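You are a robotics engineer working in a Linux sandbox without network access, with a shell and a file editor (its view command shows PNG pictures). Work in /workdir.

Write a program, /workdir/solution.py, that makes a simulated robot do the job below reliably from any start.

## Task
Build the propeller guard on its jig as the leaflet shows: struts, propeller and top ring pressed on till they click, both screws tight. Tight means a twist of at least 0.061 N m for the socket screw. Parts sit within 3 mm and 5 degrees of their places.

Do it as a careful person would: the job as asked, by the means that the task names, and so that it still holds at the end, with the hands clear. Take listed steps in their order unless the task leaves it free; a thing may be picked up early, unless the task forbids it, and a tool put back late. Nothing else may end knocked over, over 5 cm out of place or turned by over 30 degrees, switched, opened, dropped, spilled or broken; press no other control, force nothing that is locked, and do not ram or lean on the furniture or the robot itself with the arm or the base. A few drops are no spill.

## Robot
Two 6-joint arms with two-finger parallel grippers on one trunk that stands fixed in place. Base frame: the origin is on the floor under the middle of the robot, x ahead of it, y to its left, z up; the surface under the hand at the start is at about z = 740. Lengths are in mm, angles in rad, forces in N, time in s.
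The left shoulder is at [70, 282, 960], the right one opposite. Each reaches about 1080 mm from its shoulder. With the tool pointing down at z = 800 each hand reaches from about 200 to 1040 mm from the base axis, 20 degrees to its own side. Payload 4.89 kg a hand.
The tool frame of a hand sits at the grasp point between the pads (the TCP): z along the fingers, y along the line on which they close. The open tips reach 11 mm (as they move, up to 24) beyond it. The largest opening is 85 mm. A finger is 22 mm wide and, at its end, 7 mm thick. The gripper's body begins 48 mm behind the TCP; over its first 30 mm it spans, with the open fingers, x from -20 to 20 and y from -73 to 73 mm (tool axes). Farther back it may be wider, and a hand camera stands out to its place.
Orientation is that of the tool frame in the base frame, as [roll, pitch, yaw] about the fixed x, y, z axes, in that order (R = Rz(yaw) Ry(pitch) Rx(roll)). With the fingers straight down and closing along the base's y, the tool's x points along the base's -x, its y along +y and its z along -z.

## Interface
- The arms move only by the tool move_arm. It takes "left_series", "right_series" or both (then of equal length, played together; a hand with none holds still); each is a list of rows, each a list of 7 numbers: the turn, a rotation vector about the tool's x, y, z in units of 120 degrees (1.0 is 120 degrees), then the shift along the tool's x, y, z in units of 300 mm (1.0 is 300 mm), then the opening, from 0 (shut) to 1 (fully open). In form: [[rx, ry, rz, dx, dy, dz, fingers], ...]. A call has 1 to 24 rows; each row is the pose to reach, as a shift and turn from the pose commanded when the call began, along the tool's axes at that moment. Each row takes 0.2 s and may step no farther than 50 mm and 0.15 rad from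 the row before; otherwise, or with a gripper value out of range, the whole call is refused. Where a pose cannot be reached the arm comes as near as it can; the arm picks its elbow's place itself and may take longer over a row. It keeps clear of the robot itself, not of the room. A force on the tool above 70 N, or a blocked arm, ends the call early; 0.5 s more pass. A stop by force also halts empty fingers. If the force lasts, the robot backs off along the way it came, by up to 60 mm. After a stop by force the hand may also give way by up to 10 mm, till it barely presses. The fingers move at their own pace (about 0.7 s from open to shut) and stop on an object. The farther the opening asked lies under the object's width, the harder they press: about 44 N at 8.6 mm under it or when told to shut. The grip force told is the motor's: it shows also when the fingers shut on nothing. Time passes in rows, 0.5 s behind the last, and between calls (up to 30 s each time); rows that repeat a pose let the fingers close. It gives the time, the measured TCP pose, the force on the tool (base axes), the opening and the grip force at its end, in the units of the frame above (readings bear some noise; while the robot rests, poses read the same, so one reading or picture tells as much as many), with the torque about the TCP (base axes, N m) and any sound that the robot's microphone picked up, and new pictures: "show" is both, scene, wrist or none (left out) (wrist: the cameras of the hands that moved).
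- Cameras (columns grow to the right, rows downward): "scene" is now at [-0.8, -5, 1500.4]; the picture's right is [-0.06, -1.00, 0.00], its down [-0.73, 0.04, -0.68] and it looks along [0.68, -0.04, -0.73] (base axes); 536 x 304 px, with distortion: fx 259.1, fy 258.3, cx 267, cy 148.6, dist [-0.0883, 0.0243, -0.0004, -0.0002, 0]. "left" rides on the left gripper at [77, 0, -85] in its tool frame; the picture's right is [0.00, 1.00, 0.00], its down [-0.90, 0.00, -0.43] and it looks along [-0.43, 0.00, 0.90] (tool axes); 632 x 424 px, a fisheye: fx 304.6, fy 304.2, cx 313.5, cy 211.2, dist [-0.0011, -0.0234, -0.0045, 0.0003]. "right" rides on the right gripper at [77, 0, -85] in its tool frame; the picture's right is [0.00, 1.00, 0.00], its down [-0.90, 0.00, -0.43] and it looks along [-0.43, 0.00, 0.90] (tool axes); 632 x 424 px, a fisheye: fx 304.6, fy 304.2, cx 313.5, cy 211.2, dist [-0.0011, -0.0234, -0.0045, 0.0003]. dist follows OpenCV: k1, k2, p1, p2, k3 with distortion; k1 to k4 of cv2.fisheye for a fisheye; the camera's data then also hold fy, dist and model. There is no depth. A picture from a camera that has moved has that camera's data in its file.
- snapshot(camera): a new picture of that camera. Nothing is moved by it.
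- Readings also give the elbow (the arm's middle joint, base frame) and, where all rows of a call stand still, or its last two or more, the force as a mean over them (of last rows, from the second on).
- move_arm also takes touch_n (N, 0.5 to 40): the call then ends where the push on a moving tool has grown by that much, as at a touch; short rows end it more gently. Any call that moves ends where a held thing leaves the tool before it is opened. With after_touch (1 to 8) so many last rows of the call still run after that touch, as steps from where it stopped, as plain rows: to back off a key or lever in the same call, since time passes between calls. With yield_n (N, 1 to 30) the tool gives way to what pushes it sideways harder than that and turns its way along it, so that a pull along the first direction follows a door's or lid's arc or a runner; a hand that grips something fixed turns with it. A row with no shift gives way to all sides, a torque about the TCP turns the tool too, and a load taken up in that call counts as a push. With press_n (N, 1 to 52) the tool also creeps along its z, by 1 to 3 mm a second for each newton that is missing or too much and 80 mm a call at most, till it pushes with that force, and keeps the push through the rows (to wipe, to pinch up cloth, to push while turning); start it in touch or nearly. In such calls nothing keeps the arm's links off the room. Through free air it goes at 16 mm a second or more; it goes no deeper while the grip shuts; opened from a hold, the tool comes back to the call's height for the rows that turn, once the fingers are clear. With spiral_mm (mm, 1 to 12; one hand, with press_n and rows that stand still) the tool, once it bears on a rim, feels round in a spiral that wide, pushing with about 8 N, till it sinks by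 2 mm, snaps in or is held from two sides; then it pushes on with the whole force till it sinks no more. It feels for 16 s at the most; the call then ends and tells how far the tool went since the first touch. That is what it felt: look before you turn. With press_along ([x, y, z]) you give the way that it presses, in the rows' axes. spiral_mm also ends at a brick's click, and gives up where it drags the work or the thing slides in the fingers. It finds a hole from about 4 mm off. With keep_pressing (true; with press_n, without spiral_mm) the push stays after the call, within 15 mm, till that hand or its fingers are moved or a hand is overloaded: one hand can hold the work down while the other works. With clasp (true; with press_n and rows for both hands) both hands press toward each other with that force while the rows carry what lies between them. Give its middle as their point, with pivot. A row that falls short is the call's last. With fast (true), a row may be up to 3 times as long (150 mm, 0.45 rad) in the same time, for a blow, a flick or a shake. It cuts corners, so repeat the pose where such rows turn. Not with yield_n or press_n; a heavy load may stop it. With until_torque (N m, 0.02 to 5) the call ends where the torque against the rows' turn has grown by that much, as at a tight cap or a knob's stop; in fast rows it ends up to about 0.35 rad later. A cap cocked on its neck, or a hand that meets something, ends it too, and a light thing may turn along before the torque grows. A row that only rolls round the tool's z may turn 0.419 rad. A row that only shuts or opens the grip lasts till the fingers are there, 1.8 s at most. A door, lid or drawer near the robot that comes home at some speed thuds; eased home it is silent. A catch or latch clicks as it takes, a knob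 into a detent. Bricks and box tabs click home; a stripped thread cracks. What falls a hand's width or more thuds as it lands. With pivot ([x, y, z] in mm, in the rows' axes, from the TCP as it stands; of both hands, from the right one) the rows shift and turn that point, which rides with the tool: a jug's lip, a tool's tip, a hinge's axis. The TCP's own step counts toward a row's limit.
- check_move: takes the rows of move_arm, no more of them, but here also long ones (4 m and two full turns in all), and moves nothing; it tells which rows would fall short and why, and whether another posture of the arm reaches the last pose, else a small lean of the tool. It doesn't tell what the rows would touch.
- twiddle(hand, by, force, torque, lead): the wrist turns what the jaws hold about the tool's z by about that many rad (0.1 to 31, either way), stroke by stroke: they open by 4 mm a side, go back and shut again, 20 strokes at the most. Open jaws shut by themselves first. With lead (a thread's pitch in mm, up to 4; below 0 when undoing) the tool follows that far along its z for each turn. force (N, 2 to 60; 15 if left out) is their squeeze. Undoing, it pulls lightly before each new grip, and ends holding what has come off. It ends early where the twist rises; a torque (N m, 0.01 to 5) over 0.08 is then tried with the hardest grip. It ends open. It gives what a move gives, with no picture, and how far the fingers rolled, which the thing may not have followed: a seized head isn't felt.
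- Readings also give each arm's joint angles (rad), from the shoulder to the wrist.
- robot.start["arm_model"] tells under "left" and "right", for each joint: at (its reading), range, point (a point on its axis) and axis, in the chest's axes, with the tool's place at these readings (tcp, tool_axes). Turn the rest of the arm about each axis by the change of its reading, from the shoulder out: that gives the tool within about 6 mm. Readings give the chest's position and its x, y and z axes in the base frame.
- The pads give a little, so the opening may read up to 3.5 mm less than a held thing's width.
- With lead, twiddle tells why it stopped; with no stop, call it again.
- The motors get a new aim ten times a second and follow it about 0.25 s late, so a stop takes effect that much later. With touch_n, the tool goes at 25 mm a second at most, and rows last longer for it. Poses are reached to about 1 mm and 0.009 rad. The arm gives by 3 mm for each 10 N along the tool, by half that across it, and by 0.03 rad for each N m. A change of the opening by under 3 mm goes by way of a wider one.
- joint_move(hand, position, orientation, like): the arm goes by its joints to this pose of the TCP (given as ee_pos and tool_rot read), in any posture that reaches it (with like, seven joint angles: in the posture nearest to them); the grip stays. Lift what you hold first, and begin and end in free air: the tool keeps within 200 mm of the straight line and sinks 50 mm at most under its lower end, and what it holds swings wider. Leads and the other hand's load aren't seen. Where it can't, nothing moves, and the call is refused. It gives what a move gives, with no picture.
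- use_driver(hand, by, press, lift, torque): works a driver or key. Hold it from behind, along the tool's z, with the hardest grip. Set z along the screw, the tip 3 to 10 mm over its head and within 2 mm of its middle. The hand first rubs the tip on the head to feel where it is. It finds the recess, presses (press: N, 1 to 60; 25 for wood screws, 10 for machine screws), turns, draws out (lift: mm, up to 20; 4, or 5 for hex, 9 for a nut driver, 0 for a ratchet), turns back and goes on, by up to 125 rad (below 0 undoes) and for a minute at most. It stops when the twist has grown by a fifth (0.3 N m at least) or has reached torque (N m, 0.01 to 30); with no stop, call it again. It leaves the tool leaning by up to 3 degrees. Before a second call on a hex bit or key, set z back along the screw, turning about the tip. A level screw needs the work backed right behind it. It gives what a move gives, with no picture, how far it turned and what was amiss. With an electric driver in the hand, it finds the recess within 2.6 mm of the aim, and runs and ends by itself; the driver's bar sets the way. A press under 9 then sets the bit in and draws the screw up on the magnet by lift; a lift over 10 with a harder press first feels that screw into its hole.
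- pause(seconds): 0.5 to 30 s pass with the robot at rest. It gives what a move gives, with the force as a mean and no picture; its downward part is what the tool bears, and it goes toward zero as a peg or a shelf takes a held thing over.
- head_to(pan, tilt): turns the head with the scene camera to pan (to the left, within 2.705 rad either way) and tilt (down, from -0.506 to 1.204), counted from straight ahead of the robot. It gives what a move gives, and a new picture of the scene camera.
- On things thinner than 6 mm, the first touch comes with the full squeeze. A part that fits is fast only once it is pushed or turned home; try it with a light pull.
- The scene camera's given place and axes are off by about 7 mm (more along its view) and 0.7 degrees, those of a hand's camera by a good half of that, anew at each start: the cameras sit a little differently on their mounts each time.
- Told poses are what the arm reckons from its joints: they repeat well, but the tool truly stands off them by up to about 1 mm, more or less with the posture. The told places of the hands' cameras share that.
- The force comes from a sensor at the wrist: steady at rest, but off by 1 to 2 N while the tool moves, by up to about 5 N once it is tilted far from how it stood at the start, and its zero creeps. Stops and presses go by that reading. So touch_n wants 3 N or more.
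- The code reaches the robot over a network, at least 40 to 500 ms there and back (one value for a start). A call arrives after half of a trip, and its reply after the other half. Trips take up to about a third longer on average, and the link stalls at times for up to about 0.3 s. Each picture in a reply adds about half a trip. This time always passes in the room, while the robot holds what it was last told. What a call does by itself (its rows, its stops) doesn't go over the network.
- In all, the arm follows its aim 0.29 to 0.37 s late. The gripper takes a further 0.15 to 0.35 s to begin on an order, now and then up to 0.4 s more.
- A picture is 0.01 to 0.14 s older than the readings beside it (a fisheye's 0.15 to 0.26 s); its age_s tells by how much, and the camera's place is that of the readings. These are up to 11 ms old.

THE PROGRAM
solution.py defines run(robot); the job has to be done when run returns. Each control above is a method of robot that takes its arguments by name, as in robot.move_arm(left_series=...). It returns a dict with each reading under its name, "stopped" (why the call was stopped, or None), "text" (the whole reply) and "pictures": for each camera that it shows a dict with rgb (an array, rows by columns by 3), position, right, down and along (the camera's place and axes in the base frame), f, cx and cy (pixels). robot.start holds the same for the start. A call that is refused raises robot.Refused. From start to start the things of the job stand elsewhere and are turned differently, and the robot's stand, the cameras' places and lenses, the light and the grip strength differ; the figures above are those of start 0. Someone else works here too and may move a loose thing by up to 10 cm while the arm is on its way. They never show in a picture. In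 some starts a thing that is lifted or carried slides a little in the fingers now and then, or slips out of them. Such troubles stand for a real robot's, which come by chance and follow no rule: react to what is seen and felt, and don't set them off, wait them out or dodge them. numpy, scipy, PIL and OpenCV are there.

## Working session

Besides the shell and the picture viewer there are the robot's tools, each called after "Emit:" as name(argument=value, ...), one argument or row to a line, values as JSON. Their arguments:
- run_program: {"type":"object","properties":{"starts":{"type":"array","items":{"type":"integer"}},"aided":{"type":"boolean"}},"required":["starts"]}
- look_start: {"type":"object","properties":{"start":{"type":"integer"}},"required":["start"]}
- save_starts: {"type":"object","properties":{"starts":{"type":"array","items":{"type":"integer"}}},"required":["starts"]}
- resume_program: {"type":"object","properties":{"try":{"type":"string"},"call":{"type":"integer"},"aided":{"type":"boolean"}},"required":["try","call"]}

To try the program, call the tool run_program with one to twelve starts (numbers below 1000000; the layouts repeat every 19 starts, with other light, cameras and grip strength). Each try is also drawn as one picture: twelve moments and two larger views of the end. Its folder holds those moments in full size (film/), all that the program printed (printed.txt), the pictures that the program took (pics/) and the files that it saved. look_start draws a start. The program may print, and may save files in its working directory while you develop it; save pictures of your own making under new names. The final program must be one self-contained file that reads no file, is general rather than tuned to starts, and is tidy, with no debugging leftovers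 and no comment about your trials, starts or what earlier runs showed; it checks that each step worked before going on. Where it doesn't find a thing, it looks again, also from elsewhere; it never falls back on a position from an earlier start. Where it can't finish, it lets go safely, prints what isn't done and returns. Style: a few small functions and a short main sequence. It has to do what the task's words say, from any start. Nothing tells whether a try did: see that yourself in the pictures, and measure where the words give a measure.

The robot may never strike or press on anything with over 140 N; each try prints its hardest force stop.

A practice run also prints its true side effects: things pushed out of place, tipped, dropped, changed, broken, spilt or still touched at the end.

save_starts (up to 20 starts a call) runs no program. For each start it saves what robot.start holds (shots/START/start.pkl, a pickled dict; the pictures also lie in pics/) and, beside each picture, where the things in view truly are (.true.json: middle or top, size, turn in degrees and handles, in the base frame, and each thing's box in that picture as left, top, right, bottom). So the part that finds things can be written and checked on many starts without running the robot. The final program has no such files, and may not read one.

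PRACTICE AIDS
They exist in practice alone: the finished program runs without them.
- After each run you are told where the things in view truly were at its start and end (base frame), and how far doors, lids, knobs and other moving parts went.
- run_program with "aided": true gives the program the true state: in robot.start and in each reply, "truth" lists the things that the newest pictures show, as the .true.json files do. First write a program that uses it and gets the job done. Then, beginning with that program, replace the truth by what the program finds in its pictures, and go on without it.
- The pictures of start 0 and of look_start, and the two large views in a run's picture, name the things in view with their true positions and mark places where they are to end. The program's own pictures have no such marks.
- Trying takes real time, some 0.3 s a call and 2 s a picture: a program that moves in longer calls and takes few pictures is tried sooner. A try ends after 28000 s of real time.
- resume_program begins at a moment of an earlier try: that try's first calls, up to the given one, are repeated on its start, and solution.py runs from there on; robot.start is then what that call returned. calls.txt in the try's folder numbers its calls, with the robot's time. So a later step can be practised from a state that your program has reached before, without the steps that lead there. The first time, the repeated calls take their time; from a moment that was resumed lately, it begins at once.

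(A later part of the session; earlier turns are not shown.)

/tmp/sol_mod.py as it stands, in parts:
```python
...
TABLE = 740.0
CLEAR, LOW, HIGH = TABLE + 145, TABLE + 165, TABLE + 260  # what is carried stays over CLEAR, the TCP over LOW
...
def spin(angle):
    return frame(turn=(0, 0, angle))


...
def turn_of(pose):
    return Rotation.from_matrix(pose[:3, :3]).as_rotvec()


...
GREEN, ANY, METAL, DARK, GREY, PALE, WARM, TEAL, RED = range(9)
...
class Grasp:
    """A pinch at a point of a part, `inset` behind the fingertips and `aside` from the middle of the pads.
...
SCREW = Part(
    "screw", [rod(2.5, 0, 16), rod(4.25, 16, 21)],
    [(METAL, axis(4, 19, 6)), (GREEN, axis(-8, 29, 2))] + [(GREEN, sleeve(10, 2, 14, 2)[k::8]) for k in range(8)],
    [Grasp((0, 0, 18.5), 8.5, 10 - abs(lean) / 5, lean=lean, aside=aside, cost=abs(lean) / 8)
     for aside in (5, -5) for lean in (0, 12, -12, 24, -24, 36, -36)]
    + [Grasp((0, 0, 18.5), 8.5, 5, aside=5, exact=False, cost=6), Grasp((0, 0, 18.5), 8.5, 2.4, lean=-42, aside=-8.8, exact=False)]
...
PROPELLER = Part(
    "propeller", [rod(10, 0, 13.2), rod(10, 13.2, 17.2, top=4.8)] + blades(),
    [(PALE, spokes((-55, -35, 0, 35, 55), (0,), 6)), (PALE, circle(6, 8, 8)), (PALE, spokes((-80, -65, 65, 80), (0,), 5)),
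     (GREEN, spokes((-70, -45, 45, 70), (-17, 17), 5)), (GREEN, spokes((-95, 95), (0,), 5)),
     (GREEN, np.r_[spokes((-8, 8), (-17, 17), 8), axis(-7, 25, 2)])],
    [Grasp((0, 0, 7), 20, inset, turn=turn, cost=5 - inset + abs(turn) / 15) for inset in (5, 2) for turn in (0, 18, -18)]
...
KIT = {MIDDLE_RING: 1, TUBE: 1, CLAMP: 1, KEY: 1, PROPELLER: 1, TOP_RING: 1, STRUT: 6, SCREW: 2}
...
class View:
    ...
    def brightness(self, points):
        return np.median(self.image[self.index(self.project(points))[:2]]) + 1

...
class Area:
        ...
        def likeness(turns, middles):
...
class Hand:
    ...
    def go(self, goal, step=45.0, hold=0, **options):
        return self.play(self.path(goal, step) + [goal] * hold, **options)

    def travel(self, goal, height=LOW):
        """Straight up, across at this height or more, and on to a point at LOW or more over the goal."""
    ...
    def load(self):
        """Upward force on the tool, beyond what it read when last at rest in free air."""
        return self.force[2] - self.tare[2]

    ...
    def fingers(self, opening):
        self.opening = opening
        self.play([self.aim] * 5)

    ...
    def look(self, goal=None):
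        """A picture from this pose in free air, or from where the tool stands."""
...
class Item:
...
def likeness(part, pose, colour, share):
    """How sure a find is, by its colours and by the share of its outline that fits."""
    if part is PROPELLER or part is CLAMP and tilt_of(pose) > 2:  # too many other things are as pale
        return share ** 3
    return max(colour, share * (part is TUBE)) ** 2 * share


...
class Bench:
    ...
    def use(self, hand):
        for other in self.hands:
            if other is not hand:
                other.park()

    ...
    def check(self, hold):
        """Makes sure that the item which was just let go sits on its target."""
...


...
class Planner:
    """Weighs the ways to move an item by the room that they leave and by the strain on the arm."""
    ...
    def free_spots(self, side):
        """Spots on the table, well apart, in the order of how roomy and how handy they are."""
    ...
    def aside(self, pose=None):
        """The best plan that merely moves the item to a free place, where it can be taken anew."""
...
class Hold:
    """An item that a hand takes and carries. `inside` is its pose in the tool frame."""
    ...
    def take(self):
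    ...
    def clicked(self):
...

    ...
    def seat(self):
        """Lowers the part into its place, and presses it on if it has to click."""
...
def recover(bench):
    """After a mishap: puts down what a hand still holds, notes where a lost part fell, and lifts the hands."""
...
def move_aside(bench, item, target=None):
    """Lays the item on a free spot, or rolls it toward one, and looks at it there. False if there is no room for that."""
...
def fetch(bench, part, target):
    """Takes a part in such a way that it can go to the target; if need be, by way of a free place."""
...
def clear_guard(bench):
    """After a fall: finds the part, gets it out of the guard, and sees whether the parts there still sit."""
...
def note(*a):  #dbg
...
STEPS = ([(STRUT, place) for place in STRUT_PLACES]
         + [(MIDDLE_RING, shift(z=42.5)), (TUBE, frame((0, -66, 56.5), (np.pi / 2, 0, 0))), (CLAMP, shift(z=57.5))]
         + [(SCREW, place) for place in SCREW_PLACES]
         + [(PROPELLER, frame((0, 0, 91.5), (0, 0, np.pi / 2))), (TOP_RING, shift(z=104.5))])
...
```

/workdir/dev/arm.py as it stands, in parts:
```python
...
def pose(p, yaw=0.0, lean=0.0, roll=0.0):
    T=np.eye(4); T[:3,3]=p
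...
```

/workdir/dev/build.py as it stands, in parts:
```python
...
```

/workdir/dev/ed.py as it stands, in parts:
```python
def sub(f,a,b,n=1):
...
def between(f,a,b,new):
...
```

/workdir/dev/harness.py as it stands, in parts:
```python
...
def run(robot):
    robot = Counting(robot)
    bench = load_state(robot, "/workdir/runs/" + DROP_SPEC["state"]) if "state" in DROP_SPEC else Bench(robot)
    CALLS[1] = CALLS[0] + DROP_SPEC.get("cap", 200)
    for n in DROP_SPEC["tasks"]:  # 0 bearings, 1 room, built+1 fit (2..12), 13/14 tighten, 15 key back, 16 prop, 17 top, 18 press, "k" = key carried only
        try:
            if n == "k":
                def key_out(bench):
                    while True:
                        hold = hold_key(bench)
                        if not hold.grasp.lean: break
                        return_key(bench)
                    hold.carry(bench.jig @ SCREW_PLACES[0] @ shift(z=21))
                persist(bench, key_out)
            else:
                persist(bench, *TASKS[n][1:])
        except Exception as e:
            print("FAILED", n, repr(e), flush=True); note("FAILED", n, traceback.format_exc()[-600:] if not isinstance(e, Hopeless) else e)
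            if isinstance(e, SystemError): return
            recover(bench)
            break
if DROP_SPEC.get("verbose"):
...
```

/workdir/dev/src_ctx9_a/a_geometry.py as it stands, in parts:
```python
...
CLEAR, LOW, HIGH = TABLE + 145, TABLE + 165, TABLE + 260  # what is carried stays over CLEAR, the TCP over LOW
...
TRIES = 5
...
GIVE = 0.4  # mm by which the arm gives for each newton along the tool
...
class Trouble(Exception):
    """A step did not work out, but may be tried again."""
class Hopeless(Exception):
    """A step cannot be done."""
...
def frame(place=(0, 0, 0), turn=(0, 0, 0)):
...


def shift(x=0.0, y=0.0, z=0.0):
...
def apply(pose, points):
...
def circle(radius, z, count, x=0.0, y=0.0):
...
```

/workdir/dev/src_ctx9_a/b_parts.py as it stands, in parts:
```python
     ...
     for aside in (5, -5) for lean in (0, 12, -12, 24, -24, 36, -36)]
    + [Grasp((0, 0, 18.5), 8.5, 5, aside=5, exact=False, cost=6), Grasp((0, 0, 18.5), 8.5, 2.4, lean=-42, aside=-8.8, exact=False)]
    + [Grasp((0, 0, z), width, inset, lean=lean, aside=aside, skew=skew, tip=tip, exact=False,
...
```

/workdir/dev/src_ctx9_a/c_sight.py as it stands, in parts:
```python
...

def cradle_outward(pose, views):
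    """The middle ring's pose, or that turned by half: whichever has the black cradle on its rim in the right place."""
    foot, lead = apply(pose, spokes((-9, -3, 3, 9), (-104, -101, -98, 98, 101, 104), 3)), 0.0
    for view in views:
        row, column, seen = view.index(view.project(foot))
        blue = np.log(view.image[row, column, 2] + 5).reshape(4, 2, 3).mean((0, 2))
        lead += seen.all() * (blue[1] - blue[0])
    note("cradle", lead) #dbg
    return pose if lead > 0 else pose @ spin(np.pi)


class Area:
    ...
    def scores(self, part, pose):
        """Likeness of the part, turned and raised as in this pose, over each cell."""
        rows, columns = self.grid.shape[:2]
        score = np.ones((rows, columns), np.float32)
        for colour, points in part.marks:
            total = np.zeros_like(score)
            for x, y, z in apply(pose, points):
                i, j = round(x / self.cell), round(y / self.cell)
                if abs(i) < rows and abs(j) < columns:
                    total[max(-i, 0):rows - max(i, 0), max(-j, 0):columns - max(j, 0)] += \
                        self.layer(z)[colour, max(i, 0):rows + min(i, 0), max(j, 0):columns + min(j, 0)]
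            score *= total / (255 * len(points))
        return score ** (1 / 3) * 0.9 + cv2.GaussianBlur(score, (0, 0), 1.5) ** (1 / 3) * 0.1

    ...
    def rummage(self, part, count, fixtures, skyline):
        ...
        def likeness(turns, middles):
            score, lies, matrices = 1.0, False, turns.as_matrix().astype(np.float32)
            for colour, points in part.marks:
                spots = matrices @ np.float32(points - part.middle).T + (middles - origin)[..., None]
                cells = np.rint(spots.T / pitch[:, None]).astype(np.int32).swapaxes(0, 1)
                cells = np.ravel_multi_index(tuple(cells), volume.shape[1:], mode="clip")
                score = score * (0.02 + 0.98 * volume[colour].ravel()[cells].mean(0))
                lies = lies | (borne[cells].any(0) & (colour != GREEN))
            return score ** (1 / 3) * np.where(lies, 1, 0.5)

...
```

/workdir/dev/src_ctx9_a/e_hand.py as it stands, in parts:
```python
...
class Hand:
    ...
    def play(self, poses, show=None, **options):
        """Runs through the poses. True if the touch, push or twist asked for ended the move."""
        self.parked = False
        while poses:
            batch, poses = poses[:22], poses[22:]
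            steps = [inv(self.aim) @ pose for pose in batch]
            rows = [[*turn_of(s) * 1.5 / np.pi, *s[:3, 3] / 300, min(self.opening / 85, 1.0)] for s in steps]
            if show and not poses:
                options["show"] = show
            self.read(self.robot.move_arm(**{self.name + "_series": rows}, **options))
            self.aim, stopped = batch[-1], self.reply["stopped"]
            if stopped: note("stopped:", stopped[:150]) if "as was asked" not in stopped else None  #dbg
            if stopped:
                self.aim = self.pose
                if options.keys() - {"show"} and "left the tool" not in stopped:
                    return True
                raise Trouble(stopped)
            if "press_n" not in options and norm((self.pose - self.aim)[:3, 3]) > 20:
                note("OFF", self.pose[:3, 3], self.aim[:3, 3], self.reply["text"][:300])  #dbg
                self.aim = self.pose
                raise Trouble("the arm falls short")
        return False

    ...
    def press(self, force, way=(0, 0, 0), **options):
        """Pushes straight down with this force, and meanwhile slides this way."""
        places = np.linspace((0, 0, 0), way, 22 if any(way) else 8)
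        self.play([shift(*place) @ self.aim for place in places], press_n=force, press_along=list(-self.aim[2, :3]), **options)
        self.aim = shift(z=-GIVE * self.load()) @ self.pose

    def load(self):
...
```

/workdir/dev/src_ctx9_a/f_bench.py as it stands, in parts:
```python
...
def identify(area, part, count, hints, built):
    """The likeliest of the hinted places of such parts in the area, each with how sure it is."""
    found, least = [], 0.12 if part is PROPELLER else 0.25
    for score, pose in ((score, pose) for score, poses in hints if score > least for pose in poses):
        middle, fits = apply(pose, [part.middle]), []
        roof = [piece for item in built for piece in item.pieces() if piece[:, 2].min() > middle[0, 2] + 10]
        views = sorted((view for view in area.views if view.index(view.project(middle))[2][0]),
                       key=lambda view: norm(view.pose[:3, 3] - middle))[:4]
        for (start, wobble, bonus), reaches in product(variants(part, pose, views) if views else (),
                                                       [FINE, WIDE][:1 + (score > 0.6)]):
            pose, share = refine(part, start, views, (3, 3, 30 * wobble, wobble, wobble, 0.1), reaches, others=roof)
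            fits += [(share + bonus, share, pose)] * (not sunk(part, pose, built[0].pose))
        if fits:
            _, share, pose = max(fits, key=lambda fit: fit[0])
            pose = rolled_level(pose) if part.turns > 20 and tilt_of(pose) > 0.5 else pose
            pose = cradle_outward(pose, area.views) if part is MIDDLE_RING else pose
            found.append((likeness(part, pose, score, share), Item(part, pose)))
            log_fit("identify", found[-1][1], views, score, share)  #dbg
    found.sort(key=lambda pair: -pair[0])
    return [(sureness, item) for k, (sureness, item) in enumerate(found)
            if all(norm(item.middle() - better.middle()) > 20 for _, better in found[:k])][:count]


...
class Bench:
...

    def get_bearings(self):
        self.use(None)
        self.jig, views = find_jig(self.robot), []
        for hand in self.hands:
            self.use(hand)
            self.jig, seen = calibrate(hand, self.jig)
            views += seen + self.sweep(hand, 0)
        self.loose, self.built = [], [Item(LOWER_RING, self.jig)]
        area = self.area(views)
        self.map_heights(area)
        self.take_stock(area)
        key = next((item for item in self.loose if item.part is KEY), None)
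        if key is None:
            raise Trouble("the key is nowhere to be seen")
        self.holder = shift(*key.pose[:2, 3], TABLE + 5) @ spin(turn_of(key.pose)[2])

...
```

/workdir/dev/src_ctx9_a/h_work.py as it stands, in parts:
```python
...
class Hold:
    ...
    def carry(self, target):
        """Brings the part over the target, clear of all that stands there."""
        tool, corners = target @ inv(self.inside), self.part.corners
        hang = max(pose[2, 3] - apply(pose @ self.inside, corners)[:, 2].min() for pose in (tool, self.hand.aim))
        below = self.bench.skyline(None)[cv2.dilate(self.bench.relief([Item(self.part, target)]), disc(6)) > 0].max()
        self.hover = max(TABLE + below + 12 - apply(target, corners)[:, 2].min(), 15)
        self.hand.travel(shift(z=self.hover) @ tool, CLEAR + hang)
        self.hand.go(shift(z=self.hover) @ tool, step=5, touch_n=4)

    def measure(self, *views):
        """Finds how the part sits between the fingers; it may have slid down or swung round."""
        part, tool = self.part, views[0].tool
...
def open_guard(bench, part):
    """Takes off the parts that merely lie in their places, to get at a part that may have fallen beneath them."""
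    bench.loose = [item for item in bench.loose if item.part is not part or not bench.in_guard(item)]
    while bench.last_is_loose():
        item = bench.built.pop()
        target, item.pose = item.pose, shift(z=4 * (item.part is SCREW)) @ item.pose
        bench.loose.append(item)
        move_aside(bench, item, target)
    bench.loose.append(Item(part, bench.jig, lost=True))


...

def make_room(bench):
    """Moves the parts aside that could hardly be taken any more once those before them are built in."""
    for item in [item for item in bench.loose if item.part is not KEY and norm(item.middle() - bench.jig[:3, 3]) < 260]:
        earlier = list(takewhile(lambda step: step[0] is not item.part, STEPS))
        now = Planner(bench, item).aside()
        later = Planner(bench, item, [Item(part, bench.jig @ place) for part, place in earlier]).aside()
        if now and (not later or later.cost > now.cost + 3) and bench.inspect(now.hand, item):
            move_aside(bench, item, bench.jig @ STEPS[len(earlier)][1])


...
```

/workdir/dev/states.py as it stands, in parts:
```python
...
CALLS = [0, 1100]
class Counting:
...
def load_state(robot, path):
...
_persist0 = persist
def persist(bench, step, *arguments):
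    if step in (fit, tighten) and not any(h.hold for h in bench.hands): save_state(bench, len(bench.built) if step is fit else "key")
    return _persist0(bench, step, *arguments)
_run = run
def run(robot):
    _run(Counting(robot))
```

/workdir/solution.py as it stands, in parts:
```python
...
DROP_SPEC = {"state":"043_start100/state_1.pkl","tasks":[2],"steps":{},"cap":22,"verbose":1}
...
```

```bash
cd /workdir/dev; grep "^\[" ../runs/043_start111/notes.txt | sed -n '/^\[142\]/,/STATE 12/p' | cut -c1-130 | grep -v "anchor" | head -32;  cat > /tmp/x.py <<'E'
import pickle, numpy as np, cv2
f=open('/workdir/runs/043_start111/log.pkl','rb'); L=[pickle.load(f) for i in range(156)]
for i in (89,137,143,149,153):
    print(i,[{k:v for k,v in x.items() if k not in ('name','handles')} for x in L[i]['truth'] if 'key' in x['name']])
cv2.imwrite('/tmp/m.png',np.vstack([np.hstack([L[i]['rgb'][...,::-1] for i in r]) for r in ((88,89),(90,91))]))
E
python - < /tmp/x.py; sed -n 188,209p ../src/b_parts.py
```

```text
[142]    spot hex key [ 859.96 -311.24  796.36] 0.01 0.35 2
[142] plan hex key right 3.23 (0, 0, 95) 0.0 0.01 0.0
[142] TROUBLE something is in the way
[144]    spot hex key [ 863.17 -311.44  796.35] 0.05 0.31 2
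[144] plan hex key right 4.24 (0, 0, 95) 0.0 0.05 0.0
[144] TROUBLE something is in the way
[146]    spot hex key [ 866.03 -311.86  796.36] 0.04 0.3 2
[146] plan hex key right 5.24 (0, 0, 95) 0.0 0.04 0.0
[146] TROUBLE something is in the way
[148]    spot hex key [ 868.44 -312.98  796.35] 0.01 0.28 2
[148] plan hex key right 6.23 (0, 0, 95) 0.0 0.01 0.0
[148] TROUBLE something is in the way
[150]    spot hex key [ 874.05 -320.27  796.35] 0.0 0.29 2
[150] plan hex key right 7.23 (0, 0, 95) 0.0 0.0 0.0
[150] TROUBLE something is in the way
[152]    spot hex key [ 882.47 -320.39  796.36] 0.03 0.49 2
[152] plan hex key right 8.24 (0, 0, 95) 0.0 0.03 0.0
[153] take hex key [ 882.7 -320.6  796.5] 0.93 [ 0.24 -0.23  0.17]
[153] grip hex key 15.6 [2.3 0.1 0. ] [ 0.06  1.02 -0.12]
[155] held hex key [ 882.3 -319.9  956.4] 0.63 0.63 0.98 [ 0.22  0.38 -0.38] [-1.84 -0.8  -1.32]
[155] gauge [-1.69  1.01 94.6 ] [-0.66  0.67 43.26] 0.94
[156] held hex key [ 884.9 -321.4  812.8] 0.66 0.66 0.74 [ 0.14 -0.01  0.18] [ 0.35 -0.11  0.18]
[156] touch hex key True 0.6 [ 0.8 -0.2  0.2] 
[158] shows hex key [ 884.2 -322.8  796.7] 0.5 [-0.83 -2.26  0.38] [-28.99 -22.71  -7.58]
[158] STATE 12 537
89 [{'centre': [866.0, -319.0, 824.0], 'size': [60.0, 16.0, 103.0], 'yaw': -87.0, 'tilt': 25, 'foot_top_z': [771.0, 876.0]}]
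137 [{'centre': [866.0, -319.0, 824.0], 'size': [60.0, 16.0, 103.0], 'yaw': -87.0, 'tilt': 25, 'foot_top_z': [771.0, 876.0]}]
143 [{'centre': [869.0, -319.0, 824.0], 'size': [60.0, 16.0, 103.0], 'yaw': -87.0, 'tilt': 21, 'foot_top_z': [771.0, 878.0]}]
149 [{'centre': [876.0, -320.0, 823.0], 'size': [60.0, 16.0, 103.0], 'yaw': -86.0, 'tilt': 13, 'foot_top_z': [769.0, 877.0]}]
153 [{'centre': [883.0, -321.0, 956.0], 'size': [60.0, 16.0, 103.0], 'yaw': -48.0, 'tilt': 1, 'foot_top_z': [904.0, 1008.0]}]
KEY = Part(
    "hex key", [rod(1.9, 0.3, 88), handle()],
    [(RED, spokes((-25, -12, 0, 12, 25), (-4, 4), 99)), (ANY, axis(60, 80, 3)),
     (GREEN, np.r_[spokes((-24, 0, 24), (-15, 15), 99), spokes((-38, 38), (0,), 99)])],
    [Grasp((0, 0, 95), 16, 24)]
    + [Grasp((0, 0, 95), 60, 4.2, turn=90, lean=-45, aside=-6.8, cost=5)]
    + [Grasp((0, 0, 95), 60, 5, turn=90, lean=lean, exact=False) for lean in (90, -90)]
    + [Grasp((19, 0, 95), 16, 5, turn=90, lean=lean, skew=90, exact=False, cost=3) for lean in (90, -90, 115, -65)]
    + [Grasp((0, 0, z), 4.3, 3, turn=90, lean=lean, aside=aside, exact=False, cost=2)
       for z, lean, aside in ((65, 135, -8), (65, 90, 0), (65, -90, 0), (35, 90, 0), (35, -90, 0))]
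    + [Grasp((0, 0, 20), 4.3, 12, turn=turn, lean=lean, exact=False, cost=9) for turn in (0, 60, 120) for lean in (180, 150)],
    rests=[shift(z=5)], fallen=[lying(8, 95, 86.5), lying(8, 95, 180)], turns=2, wobble=0.003, drop=3.0, dark=False)
RAKES = [Grasp((0, 0, 0), 0, 0, aside=aside, cost=(aside + 8) / 3) for aside in (-8, 0, 6)]
SCREW_BLOB = [(1, spokes((-0.8, 0.8), (1.5, 4, 7, 10, 13), 1)), (1, spokes((-2.5, 0, 2.5), (17, 18.5, 20), 2)),
              (0, spokes((-3.5, 3.5), (1, 4, 7, 10, 13), 0)),
              (0, np.r_[spokes((-1, 1), (-1.8,), 0), spokes((-3, 0, 3), (22.8,), 0), spokes((-5.5, 5.5), (18.5,), 0)])]
OVERTURNED_CLAMP = replace(
    CLAMP, marks=[(ANY, spokes((-31, -15, 0, 15, 31), (-15, 0, 15), 3)), (ANY, circle(14, 26, 8)), CLAMP.marks[2]],
    rests=[lying(20, 21, 147)], fallen=[lying(20, 21, 131)])
KEY_SHAFT = Part("hex key", KEY.pieces[:1], [], dark=False)
SCREW_HEAD = Part("screw", SCREW.pieces[1:], [], dark=False)
KIT = {MIDDLE_RING: 1, TUBE: 1, CLAMP: 1, KEY: 1, PROPELLER: 1, TOP_RING: 1, STRUT: 6, SCREW: 2}
```

View /tmp/m.png

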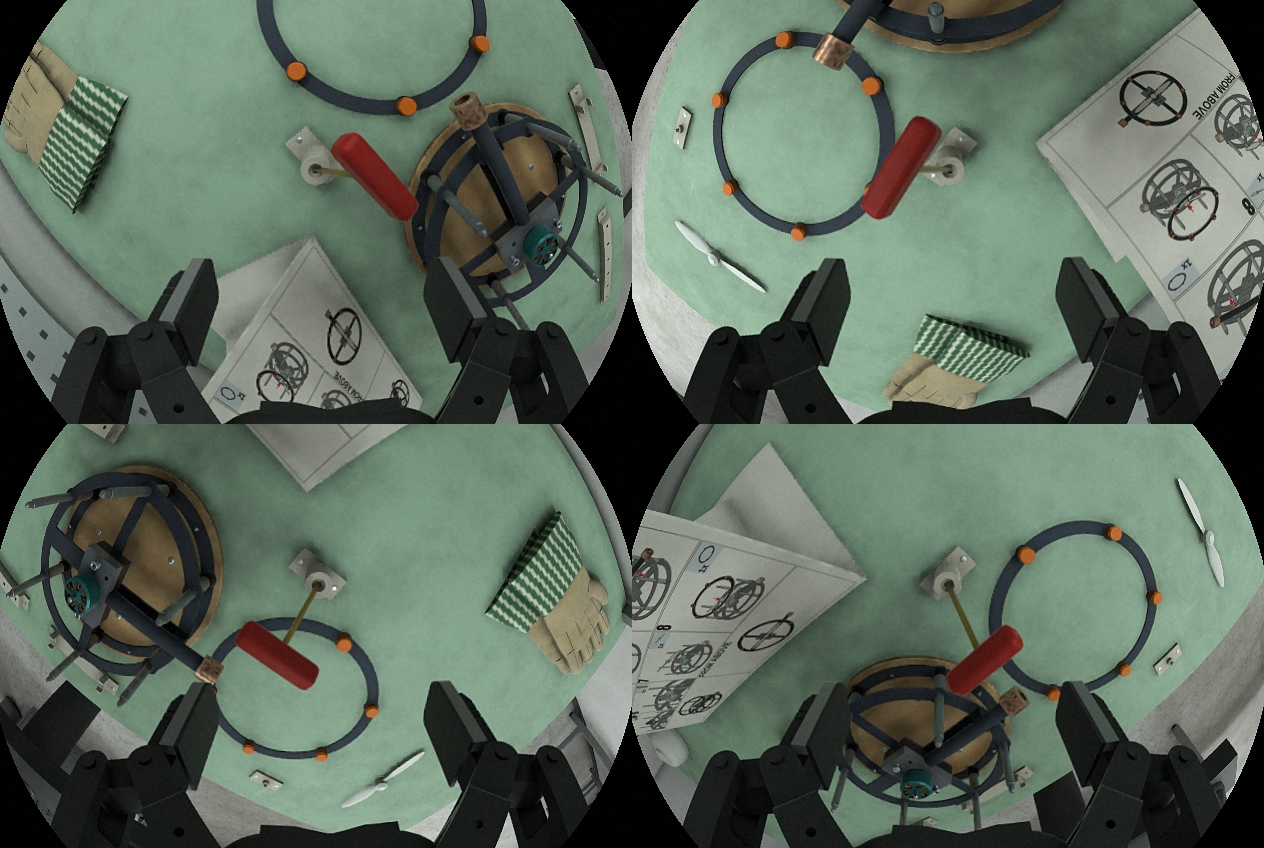

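```bash
cd /workdir/dev; cat > /tmp/x.py <<'E'
from ed import *
sub(H,'''        self.hand.travel(shift(z=self.hover) @ tool, CLEAR + hang)
        self.hand.go(shift(z=self.hover) @ tool, step=5, touch_n=4)
''','''        self.hand.travel(shift(z=self.hover) @ tool, CLEAR + hang)
        if self.hand.go(shift(z=self.hover) @ tool, step=5, touch_n=4):  # it has slid a long way down
            self.hover = (self.hand.aim - tool)[2, 3] + 15
            self.hand.go(shift(z=self.hover) @ tool, step=5)
''')
sub(E,'''                self.aim = self.pose
                raise Trouble("the arm falls short")''','''                self.aim = shift(z=-GIVE * self.load()) @ self.pose
                raise Trouble("the arm falls short")''')
between(H,'def persist(','def make_room','''def persist(bench, step, *arguments):
    """Does a step, and does it anew after a mishap."""
    for attempt in range(TRIES):
        try:
            if attempt:
                recover(bench)
            if any(item.lost for item in bench.loose):
                clear_guard(bench)
            return step(bench, *arguments)
        except (Trouble, bench.robot.Refused) as trouble:
            print("Trying again:", trouble)
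            note("TROUBLE", trouble)  #dbg
    raise Hopeless("too many mishaps")


def fit(bench, count):
    """Fits the parts in their order till so many are in, and checks each by its click or by sight."""
    while len(bench.built) <= count:
        part, place = STEPS[len(bench.built) - 1]
        hold = fetch(bench, part, bench.jig @ place)
        try:
            hold.seat()
        finally:
            if hold.clicked():
                hold.hand.hold = None
                bench.build_in(hold)
        if not hold.clicked():
            bench.check(hold)
            bench.build_in(hold)


''')
sub(F,'''    def get_bearings(self):''','''    def build_in(self, hold):
        self.built.append(Item(hold.part, hold.target))
        if sum(item.part is hold.part for item in self.built) == KIT[hold.part]:
            self.loose = [item for item in self.loose if item.part is not hold.part]

    def get_bearings(self):''')
sub(H,'''        target, item.pose = item.pose, shift(z=4 * (item.part is SCREW)) @ item.pose
        bench.loose.append(item)
        move_aside(bench, item, target)''','''        bench.loose.append(item)
        move_aside(bench, item, item.pose)''')
sub(B,'Grasp((0, 0, 18.5), 8.5, 5, aside=5, exact=False, cost=6)','Grasp((0, 0, 18.5), 8.5, 1, aside=5, exact=False, cost=6)')
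sub(C,'''def cradle_outward(''','''def right_side_up(pose, views):
    """The propeller's pose, or that turned over about its blades: overturned, its hub shows the dark bore."""
    upright, overturned = sorted((pose, pose @ frame((0, 0, 10), (np.pi, 0, 0))), key=tilt_of)
    bore, rim = (apply(overturned, circle(radius, 0, 8)) for radius in (1, 6.5))
    note("bore", np.array([view.brightness(bore) / view.brightness(rim) for view in views]))  #dbg
    return overturned if np.median([view.brightness(bore) / view.brightness(rim) for view in views]) < 0.65 else upright


def cradle_outward(''')
sub(F,'''            found.append((likeness(''','''            pose = right_side_up(pose, views) if part is PROPELLER and abs(pose[2, 2]) > 0.7 else pose
            found.append((likeness(''')
sub(C,'''            for colour, points in part.marks:
                spots = matrices @ np.float32(points - part.middle).T + (middles - origin)[..., None]
                cells = np.rint(spots.T / pitch[:, None]).astype(np.int32).swapaxes(0, 1)
                cells = np.ravel_multi_index(tuple(cells), volume.shape[1:], mode="clip")
                score = score * (0.02 + 0.98 * volume[colour].ravel()[cells].mean(0))
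                lies = lies | (borne[cells].any(0) & (colour != GREEN))
            return score ** (1 / 3) * np.where(lies, 1, 0.5)
''','''
            def cells_of(points):
                spots = matrices @ np.float32(points - part.middle).T + (middles - origin)[..., None]
                cells = np.rint(spots.T / pitch[:, None]).astype(np.int32).swapaxes(0, 1)
                return np.ravel_multi_index(tuple(cells), volume.shape[1:], mode="clip")

            lies = borne[cells_of(np.zeros((1, 3)))[0]]
            for colour, points in part.marks:
                cells = cells_of(points)
                score = score * (0.02 + 0.98 * volume[colour].ravel()[cells].mean(0))
                lies = lies | (borne[cells].any(0) & (colour != GREEN))
            return score ** (1 / 3) * np.where(lies, 1, 0.5)
''')
sub(C,"score, lies, matrices = 1.0, False, turns","score, matrices = 1.0, turns")
sub(Z,'''        recover(bench)
    bench.use(None)''','''    with suppress(Trouble, robot.Refused):
        recover(bench)
        bench.use(None)''')
E
python - < /tmp/x.py; head -30 ../src/a_geometry.py; cat states.py; cat t8.py | head -40
```

```text
"""Builds the propeller guard on its jig. Lengths are in mm; poses are 4 x 4 matrices in the base frame."""
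from copy import copy
from dataclasses import dataclass, field, replace
from functools import cache
from itertools import product, takewhile

import cv2
import numpy as np
from numpy.linalg import inv, norm
from scipy.ndimage import gaussian_filter
from scipy.spatial.transform import Rotation

TABLE = 740.0
CLEAR, LOW, HIGH = TABLE + 145, TABLE + 165, TABLE + 260  # what is carried stays over CLEAR, the TCP over LOW
CELL = 2.0
STROKE = np.radians(300)
TRIES = 5
TIGHT = 0.12  # N m; twice the least that counts, for the noise of the sensor
FINE, WIDE = (6, 4, 3, 2), (14, 9, 6, 4, 3, 2)  # pixels within which edges are sought, round by round
GIVE = 0.4  # mm by which the arm gives for each newton along the tool
DOWN = np.diag([-1.0, 1.0, -1.0, 1.0])


class Trouble(Exception):
    """A step did not work out, but may be tried again."""


class Hopeless(Exception):
    """A step cannot be done."""


# practice harness: saves the bench before each step, or takes it up from such a file (STATE)
import traceback
CALLS = [0, 1100]
class Counting:
    def __init__(self, robot): self._r = robot; self.start = robot.start; self.Refused = robot.Refused
    def __getattr__(self, name):
        f = getattr(self._r, name)
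        def g(*a, **k):
            CALLS[0] += 1
            if CALLS[0] > CALLS[1]: raise SystemError("call cap")
            return f(*a, **k)
        return g
_P = {p.name: p for p in [*KIT, LOWER_RING]}
def save_state(b, name):
    pack = lambda i: (i.part.name, i.pose, i.lost, i.tries)
    d = dict(call=CALLS[0], jig=b.jig, holder=b.holder, heights=b.heights, table=b.table, grid=b.grid.astype(np.float32), loose=[pack(i) for i in b.loose], built=[pack(i) for i in b.built],
             hands=[dict(mount=h.mount, parked=h.parked, opening=h.opening, aim=h.aim, tare=h.tare, sounds=h.sounds) for h in b.hands])
    pickle.dump(d, open("state_%s.pkl" % name, "wb")); note("STATE", name, CALLS[0])
def load_state(robot, path):
    d = pickle.load(open(path, "rb")); b = Bench.__new__(Bench); b.robot = robot; b.last_grasp = None; b.hands = []; CALLS[0] = d["call"]
    for n, s in zip(("left", "right"), d["hands"]):
        h = Hand.__new__(Hand); h.robot, h.name, h.side = robot, n, 1 if n == "left" else -1
        h.shoulder = np.array([60.0, 420.0 * h.side, 960.0]); h.hold = None; h.__dict__.update(s); h.read(robot.start); b.hands.append(h)
    b.jig, b.holder, b.heights, b.table, b.grid = d["jig"], d["holder"], d["heights"], d["table"], d["grid"].astype(float)
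    b.loose = [Item(_P[n], p, l, t) for n, p, l, t in d["loose"]]; b.built = [Item(_P[n], p, l, t) for n, p, l, t in d["built"]]
    return b
_persist0 = persist
def persist(bench, step, *arguments):
    if step in (fit, tighten) and not any(h.hold for h in bench.hands): save_state(bench, len(bench.built) if step is fit else "key")
    return _persist0(bench, step, *arguments)
_run = run
def run(robot):
    _run(Counting(robot))
"""replays Bench.spot from bench.pkl: python t8.py run [max] [index...]"""
from data import *
import sol_mod as S, os, sys
os.chdir('/tmp')
P={p.name:p for p in [*KIT,LOWER_RING]}
def restore(d):
    b=Bench.__new__(Bench); b.hands=[]
    for n in ('left','right'):
        h=Hand.__new__(Hand); h.name=n; h.side=1 if n=='left' else -1; h.shoulder=np.array([60.,420*h.side,960]); h.parked=True; b.hands.append(h)
    b.jig=d['jig']; b.heights=d['heights'].astype(np.float32); b.table=d['table']
    b.grid=d['grid0']+2.0*np.indices(b.heights.shape).transpose(1,2,0)
    b.loose=[Item(P[n],p,l) for n,p,l,_ in d['loose']]; b.built=[Item(P[n],p,l) for n,p,l,_ in d['built']]
    return b,[i for i,r in zip(b.loose,d['loose']) if r[3]][0]
if __name__=='__main__':
    S.note=lambda *a: a[0]!='cradle' and print(*[np.round(x,2) if isinstance(x,(float,np.floating)) else x for x in a]); S.log_bench=lambda *a:None; S.log_fit=lambda *a:None
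    run=sys.argv[1]; L=load(f'/workdir/runs/{run}/log.pkl'); want=[int(a) for a in sys.argv[2:]]; ims=[]
    for d in load(f'/workdir/runs/{run}/bench.pkl'):
        if want and d['views'][-1]+1 not in want: continue
        b,item=restore(d); vs=[mkview(L[k]) for k in d['views']]; t=time.time()
        print('==',d['views'][-1]+1,item.part.name,item.middle().round(),d['reach']); f=b.spot(item,vs,d['reach'])
        if f:
            T=min((t for v in vs for t in v.d['truth'] if NAMES.get(t['name']) is item.part),key=lambda t:norm(f.middle()-t['centre']),default=None)
            print('   true',T and (T['centre'],T['tilt']),'t %.1f'%(time.time()-t)); ims+=[overlay(v,f.pieces(),250) for v in vs[:4:2]]
            item.pose,item.lost=f.pose,False; b.carve(vs); p=Planner(b,item).aside(); print('   aside',p and (round(p.cost,1),p.grasp.point,p.grasp.lean))
    if ims: tile(ims[:24],cols=6)
```

```bash
cd /workdir/dev; sed -i 's/^from copy import copy/from contextlib import suppress\nfrom copy import copy/' ../src/a_geometry.py; python build.py; cat data.py | head -40; (python t8.py 043_start95 128 120 | grep -v "spot.* 0\.[01][0-9]* [24]$" > /tmp/o1.txt &  python t8.py 043_start111 92 165 > /tmp/o2.txt; wait); cat /tmp/o1.txt /tmp/o2.txt
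```

```text
from off import *
import glob,time
NAMES={'spoked middle ring':MIDDLE_RING,'carbon arm tube':TUBE,'motor clamp':CLAMP,'guard strut':STRUT,'socket screw':SCREW,'white propeller':PROPELLER,'top guard ring':TOP_RING,'red hex key':KEY,'lower guard ring':LOWER_RING}
def dataset(path):
    L=load(path); tr={}
    for d in L:
        for t in d['truth']:
            if t['name'] in NAMES: tr[(t['name'],tuple(t['centre']))]=t
    mounts={d['side']:d['mount'] for d in L}
    views=[mkview(d,mounts[d['side']]) for d in L]
    jig=[t['centre'] for t in tr.values() if 'lower' in t['name']][0]
    return views,np.array(jig[:2]),list(tr.values())
SETS=[p for p in sorted(glob.glob('/workdir/runs/02[01]_*/log.pkl')) if 'start31' not in p]
def err(part,pose,truth):
    c=apply(pose,part.middle)
    return min([norm(c-t['centre']) for t in truth if NAMES.get(t['name']) is part] or [999])
== 120 propeller [ 850. -389.  755.] 20
bore [1.08 1.02]
bore [1.08 1.02]
bore [1.08 1.02]
bore [1.01 0.99]
   spot propeller [ 850.6  -388.67  755.15] 32.57 0.9 2
   true ([850.0, -388.0, 755.0], 30) t 1.7
   aside (np.float64(1.1), (0, 0, 7), 0.0)
== 128 propeller [707. -90. 894.] 130
bore [0.13 0.23 0.28 0.34]
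bore [0.13 0.19 0.27 0.37]
bore [0.12 0.26 0.28 0.34]
bore [1.02 1.01 1.01 1.02]
bore [1.01 1.01 1.01]
bore [0.12 0.17 0.29 0.37]
bore [0.13 0.26 0.27 0.36]
bore [0.12 0.23 0.25 0.3 ]
bore [1.16 1.   1.01 1.02]
bore [0.12 0.26 0.3  0.36]
bore [0.13 0.19 0.27 0.36]
bore [1.03 0.82 0.9  0.98]
bore [1.02 1.02 1.02 1.02]
bore [1.01 1.   1.04 1.01]
bore [1.   1.   0.99 1.  ]
bore [0.82 0.86 0.9  0.91]
   spot propeller [ 692.88 -164.39  748.27] 177.54 0.64 4
   true ([693.0, -164.0, 748.0], 180) t 50.1
   aside (np.float64(10.0), (0, 0, 11), 0.0)
== 92 hex key [ 884. -322.  957.] 130
   spot hex key [ 865.72 -319.54  824.11] 24.95 0.55 4
   true ([866.0, -319.0, 824.0], 25) t 5.3
   aside (np.float64(2.4), (0, 0, 95), 0.0)
== 165 propeller [ 743. -303.  893.] 130
bore [0.05 0.18 0.27 0.21]
bore [0.05 0.18 0.28 0.21]
bore [0.05 0.18 0.28 0.21]
bore [1.01 1.   0.99 1.01]
bore [1.01 1.   1.   1.01]
bore [1.   1.   0.99 1.01]
bore [0.05 0.21 0.25 0.19]
bore [0.05 0.18 0.28 0.16]
bore [0.05 0.18 0.25 0.18]
bore [0.07 0.22 0.27 0.16]
bore [0.05 0.25 0.26 0.18]
bore [0.05 0.18 0.27 0.18]
bore [0.99 1.   1.   1.01]
bore [0.98 1.   0.99 0.98]
bore [1.01 1.   1.   1.  ]
bore [1.01 0.99 1.01 1.01]
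bore [0.8  0.92 0.88 0.92]
bore [1.17 1.16 0.87 0.84]
   spot propeller [ 700.36 -328.6   747.32] 179.46 0.74 4
   true ([701.0, -329.0, 748.0], 180) t 56.5
   aside None
```

```bash
cd /workdir/dev; cat >> harness.py <<'E'
if DROP_SPEC.get("tumble"):
    def run(robot):
        robot = Counting(robot); bench = load_state(robot, "/workdir/runs/" + DROP_SPEC["state"]); CALLS[1] = CALLS[0] + DROP_SPEC.get("cap", 200)
        item = next(i for i in bench.loose if i.part is PROPELLER); plan = Planner(bench, item).aside()
        hold = Hold(bench, item, plan).take(); hand = hold.hand
        spot = next(Planner(bench, item).free_spots(hand.side)); up = hand.upright((*spot, LOW), 0.0)
        hand.travel(up); hand.go(up @ frame((0, 0, 24), (DROP_SPEC["tumble"], 0, 0)) @ shift(z=-24)); hand.go(shift(z=-60) @ hand.aim)
        hand.hold = None; hand.fingers(40); hand.go(up)
        item.pose, item.lost = shift(*spot, TABLE), False; bench.loose.append(item)
        item.pose = shift(*spot, TABLE) @ spin(turn_of(up @ hold.inside)[2]); item.lost = True
        try: persist(bench, lambda b: fetch(b, PROPELLER, b.jig @ STEPS[-2][1]))
        except Exception as e: print("FAILED", repr(e))
E
python build.py drop '{"state":"043_start100/state_1.pkl","tasks":[],"steps":{},"cap":130,"tumble":1.2}'
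```

```text
(no output)
```

Emit:
resume_program(
  try="043_start100",
  call=42,
  aided=true,
)

```text
start 100: the program ran to its end; ended at 239 s after 35 calls; force stops 0; side effects: guard prop is still touched; picture: runs/045_start100/film.png
truly, at the start (base frame, mm): spoked middle ring middle [733.0, 140.0, 751.0], turned -90.0 degrees; carbon arm tube middle [567.0, -112.0, 750.0], turned -90.0 degrees; motor clamp middle [581.0, -247.0, 761.0], turned -66.0 degrees; guard strut middle [593.0, 308.0, 802.0], turned -90.0 degrees; guard strut middle [593.0, 262.0, 802.0], turned -90.0 degrees; guard strut middle [593.0, 217.0, 802.0], turned -90.0 degrees; guard strut middle [593.0, 172.0, 802.0], turned -90.0 degrees; guard strut middle [593.0, 127.0, 802.0], turned -90.0 degrees; guard strut middle [593.0, 82.0, 802.0], turned -90.0 degrees; socket screw middle [546.0, 23.0, 750.0], turned -18.0 degrees; white propeller middle [675.0, -380.0, 754.0], turned 81.0 degrees; top guard ring middle [743.0, -440.0, 747.0], turned -90.0 degrees; lower guard ring middle [763.0, -100.0, 754.0], turned -90.0 degrees; red hex key middle [885.0, -272.0, 797.0], turned -90.0 degrees
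truly, at the end (base frame, mm): spoked middle ring middle [733.0, 140.0, 751.0], turned -90.0 degrees; carbon arm tube middle [567.0, -112.0, 750.0], turned -90.0 degrees; motor clamp middle [581.0, -247.0, 761.0], turned -66.0 degrees; guard strut middle [593.0, 308.0, 802.0], turned -90.0 degrees; guard strut middle [593.0, 262.0, 802.0], turned -90.0 degrees; guard strut middle [593.0, 217.0, 802.0], turned -90.0 degrees; guard strut middle [593.0, 172.0, 802.0], turned -90.0 degrees; guard strut middle [593.0, 127.0, 802.0], turned -90.0 degrees; guard strut middle [593.0, 82.0, 802.0], turned -90.0 degrees; socket screw middle [877.0, 157.0, 750.0], turned -149.0 degrees; socket screw middle [546.0, 23.0, 750.0], turned -18.0 degrees; white propeller middle [726.0, -497.0, 769.0], turned -172.0 degrees; top guard ring middle [743.0, -440.0, 747.0], turned -90.0 degrees; red hex key middle [885.0, -272.0, 797.0], turned -90.0 degrees; work gloves middle [1084.0, -562.0, 753.0], turned -82.0 degrees; lower guard ring middle [763.0, -100.0, 754.0], turned -90.0 degrees
```

```bash
cd /workdir/runs; d=$(ls -d 0*_start100 | tail -1); grep -v "bore" $d/notes.txt | cut -c1-170; cd ../dev; python - <<E
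import pickle
f=open('/workdir/runs/$d/log.pkl','rb'); i=0
while True:
    try: d=pickle.load(f)
    except EOFError: break
    print(i,[(x['centre'],x['tilt']) for x in d['truth'] if 'prop' in x['name']], end='; '); i+=1
E
```

```text
[0] plan propeller right 0.12 (0, 0, 7) 0.0 0.0 aside
[1] take propeller [ 675.1 -380.7  755.4] 0.88 [ 0.3  -0.3   0.11]
[1] grip propeller 22.7 [0.4 0.3 0. ] [-0.25  0.24  0.08]
[5]    spot propeller [ 725.76 -497.53  749.33] 0.77 0.87 4
[7]    spot propeller [ 725.66 -497.49  749.82] 0.38 0.86 2
[7] plan propeller right 2.4 (0, 0, 7) 0.0 0.38 0.0
[8] take propeller [ 725.6 -497.3  749.9] 0.87 [-0.05  0.2   0.08]
[8] grip propeller 19.5 [0.4 0.3 0.1] [ 0.23 -0.24 -0.14]
0 [([675.0, -380.0, 754.0], 25)]; 1 [([726.0, -497.0, 748.0], 0)]; 2 [([726.0, -497.0, 748.0], 0)]; 3 [([726.0, -497.0, 748.0], 0)]; 4 [([726.0, -497.0, 748.0], 0)]; 5 [([726.0, -497.0, 748.0], 0)]; 6 [([726.0, -497.0, 748.0], 0)]; 7 [([726.0, -497.0, 748.0], 0)]; 
```

```bash
cd /workdir/dev; python build.py drop '{"state":"043_start100/state_1.pkl","tasks":[],"steps":{},"cap":130,"tumble":-1.5}'; sed -i 's/hand.go(shift(z=-60) @ hand.aim)/hand.go(shift(z=-30) @ hand.aim)/' ../solution.py
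```

```text
(no output)
```

Emit:
resume_program(
  try="043_start100",
  call=42,
  aided=true,
)

```text
start 100: the program ran to its end; ended at 240 s after 35 calls; force stops 0; side effects: guard prop is still touched; picture: runs/046_start100/film.png
truly, at the start (base frame, mm): spoked middle ring middle [733.0, 140.0, 751.0], turned -90.0 degrees; carbon arm tube middle [567.0, -112.0, 750.0], turned -90.0 degrees; motor clamp middle [581.0, -247.0, 761.0], turned -66.0 degrees; guard strut middle [593.0, 308.0, 802.0], turned -90.0 degrees; guard strut middle [593.0, 262.0, 802.0], turned -90.0 degrees; guard strut middle [593.0, 217.0, 802.0], turned -90.0 degrees; guard strut middle [593.0, 172.0, 802.0], turned -90.0 degrees; guard strut middle [593.0, 127.0, 802.0], turned -90.0 degrees; guard strut middle [593.0, 82.0, 802.0], turned -90.0 degrees; socket screw middle [546.0, 23.0, 750.0], turned -18.0 degrees; white propeller middle [675.0, -380.0, 754.0], turned 81.0 degrees; top guard ring middle [743.0, -440.0, 747.0], turned -90.0 degrees; lower guard ring middle [763.0, -100.0, 754.0], turned -90.0 degrees; red hex key middle [885.0, -272.0, 797.0], turned -90.0 degrees
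truly, at the end (base frame, mm): spoked middle ring middle [733.0, 140.0, 751.0], turned -90.0 degrees; carbon arm tube middle [567.0, -112.0, 750.0], turned -90.0 degrees; motor clamp middle [581.0, -247.0, 761.0], turned -66.0 degrees; guard strut middle [593.0, 308.0, 802.0], turned -90.0 degrees; guard strut middle [593.0, 262.0, 802.0], turned -90.0 degrees; guard strut middle [593.0, 217.0, 802.0], turned -90.0 degrees; guard strut middle [593.0, 172.0, 802.0], turned -90.0 degrees; guard strut middle [593.0, 127.0, 802.0], turned -90.0 degrees; guard strut middle [593.0, 82.0, 802.0], turned -90.0 degrees; socket screw middle [877.0, 157.0, 750.0], turned -149.0 degrees; socket screw middle [546.0, 23.0, 750.0], turned -18.0 degrees; white propeller middle [735.0, -500.0, 768.0], turned -173.0 degrees; top guard ring middle [743.0, -440.0, 747.0], turned -90.0 degrees; red hex key middle [885.0, -272.0, 797.0], turned -90.0 degrees; work gloves middle [1084.0, -562.0, 753.0], turned -82.0 degrees; lower guard ring middle [763.0, -100.0, 754.0], turned -90.0 degrees
```

```bash
cd /workdir/runs; d=$(ls -d 0*_start100 | tail -1); grep -v "bore" $d/notes.txt | cut -c1-170; cd ../dev; python - <<E
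import pickle
f=open('/workdir/runs/$d/log.pkl','rb'); i=0
while True:
    try: d=pickle.load(f)
    except EOFError: break
    print(i,[(x['centre'],x['tilt']) for x in d['truth'] if 'prop' in x['name']], end='; '); i+=1
E
```

```text
[0] plan propeller right 0.12 (0, 0, 7) 0.0 0.0 aside
[1] take propeller [ 675.  -380.8  755.4] 0.9 [ 0.19 -0.38  0.07]
[1] grip propeller 22.7 [0.1 0.1 0. ] [-0.31 -0.02  0.27]
[5]    spot propeller [ 734.87 -499.55  749.85] 0.44 0.85 4
[7]    spot propeller [ 734.93 -499.82  749.78] 0.12 0.83 2
[7] plan propeller right 1.23 (0, 0, 7) 0.0 0.12 0.0
[8] take propeller [ 734.6 -499.7  750. ] 0.86 [-0.37  0.1   0.18]
[8] grip propeller 20.0 [ 0.2  0.1 -0.1] [-0.4  -0.25  0.04]
0 [([675.0, -380.0, 754.0], 25)]; 1 [([735.0, -500.0, 748.0], 0)]; 2 [([735.0, -500.0, 748.0], 0)]; 3 [([735.0, -500.0, 748.0], 0)]; 4 [([735.0, -500.0, 748.0], 0)]; 5 [([735.0, -500.0, 748.0], 0)]; 6 [([735.0, -500.0, 748.0], 0)]; 7 [([735.0, -500.0, 748.0], 0)]; 
```

```bash
cd /workdir/dev; cat >> harness.py <<'E'
if DROP_SPEC.get("toss"):
    def run(robot):
        robot = Counting(robot); bench = load_state(robot, "/workdir/runs/" + DROP_SPEC["state"]); CALLS[1] = CALLS[0] + DROP_SPEC.get("cap", 200)
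        item = next(i for i in bench.loose if i.part is PROPELLER); spot = None
        for k in range(5):
            hold = Hold(bench, item, Planner(bench, item).aside()).take(); hand = hold.hand
            spot = np.array([860., -600.]) if spot is None else spot; up = hand.upright((*spot, LOW), 0.0)
            hand.travel(up); goal = up @ frame((0, 0, 24), (-1.5 + 0.3 * k, 0, 0)) @ shift(z=-24); hand.go(shift(z=10 * k) @ goal)
            hand.hold = None; hand.fingers(40); hand.go(up); hand.opening = 85.0; hand.look()
            t = [t for t in hand.reply["truth"] if "prop" in t["name"]][0]; note("TOSS", t)
            item.pose = shift(*t["centre"]) @ spin(np.radians(t["yaw"])) @ shift(z=-8.6); bench.loose.append(item)
            if t["tilt"] > 60: break
        item.lost = True
        try: persist(bench, lambda b: fetch(b, PROPELLER, b.jig @ STEPS[-2][1]))
        except Exception as e: print("FAILED", repr(e))
E
sed -i 's/np.array(\[860., -600.\])/np.array([600., -560.])/' harness.py
python build.py drop '{"state":"043_start100/state_1.pkl","tasks":[],"steps":{},"cap":150,"toss":1}'
```

```text
(no output)
```

Emit:
resume_program(
  try="043_start100",
  call=42,
  aided=true,
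)

```text
start 100: the program ran to its end; ended at 549 s after 150 calls; force stops 0; side effects: none; picture: runs/047_start100/film.png
truly, at the start (base frame, mm): spoked middle ring middle [733.0, 140.0, 751.0], turned -90.0 degrees; carbon arm tube middle [567.0, -112.0, 750.0], turned -90.0 degrees; motor clamp middle [581.0, -247.0, 761.0], turned -66.0 degrees; guard strut middle [593.0, 308.0, 802.0], turned -90.0 degrees; guard strut middle [593.0, 262.0, 802.0], turned -90.0 degrees; guard strut middle [593.0, 217.0, 802.0], turned -90.0 degrees; guard strut middle [593.0, 172.0, 802.0], turned -90.0 degrees; guard strut middle [593.0, 127.0, 802.0], turned -90.0 degrees; guard strut middle [593.0, 82.0, 802.0], turned -90.0 degrees; socket screw middle [546.0, 23.0, 750.0], turned -18.0 degrees; white propeller middle [675.0, -380.0, 754.0], turned 81.0 degrees; top guard ring middle [743.0, -440.0, 747.0], turned -90.0 degrees; lower guard ring middle [763.0, -100.0, 754.0], turned -90.0 degrees; red hex key middle [885.0, -272.0, 797.0], turned -90.0 degrees
truly, at the end (base frame, mm): spoked middle ring middle [733.0, 140.0, 751.0], turned -90.0 degrees; carbon arm tube middle [567.0, -112.0, 750.0], turned -90.0 degrees; motor clamp middle [581.0, -247.0, 761.0], turned -66.0 degrees; guard strut middle [593.0, 308.0, 802.0], turned -90.0 degrees; guard strut middle [593.0, 262.0, 802.0], turned -90.0 degrees; guard strut middle [593.0, 217.0, 802.0], turned -90.0 degrees; guard strut middle [593.0, 172.0, 802.0], turned -90.0 degrees; guard strut middle [593.0, 127.0, 802.0], turned -90.0 degrees; guard strut middle [593.0, 82.0, 802.0], turned -90.0 degrees; socket screw middle [877.0, 157.0, 750.0], turned -149.0 degrees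; socket screw middle [546.0, 23.0, 750.0], turned -18.0 degrees; white propeller middle [740.0, -446.0, 748.0], turned 162.0 degrees; top guard ring middle [743.0, -440.0, 747.0], turned -90.0 degrees; red hex key middle [885.0, -272.0, 797.0], turned -90.0 degrees; lower guard ring middle [763.0, -100.0, 754.0], turned -90.0 degrees; work gloves middle [1084.0, -562.0, 753.0], turned -82.0 degrees
Trying again: the fingers missed the propeller
FAILED SystemError('call cap')
```

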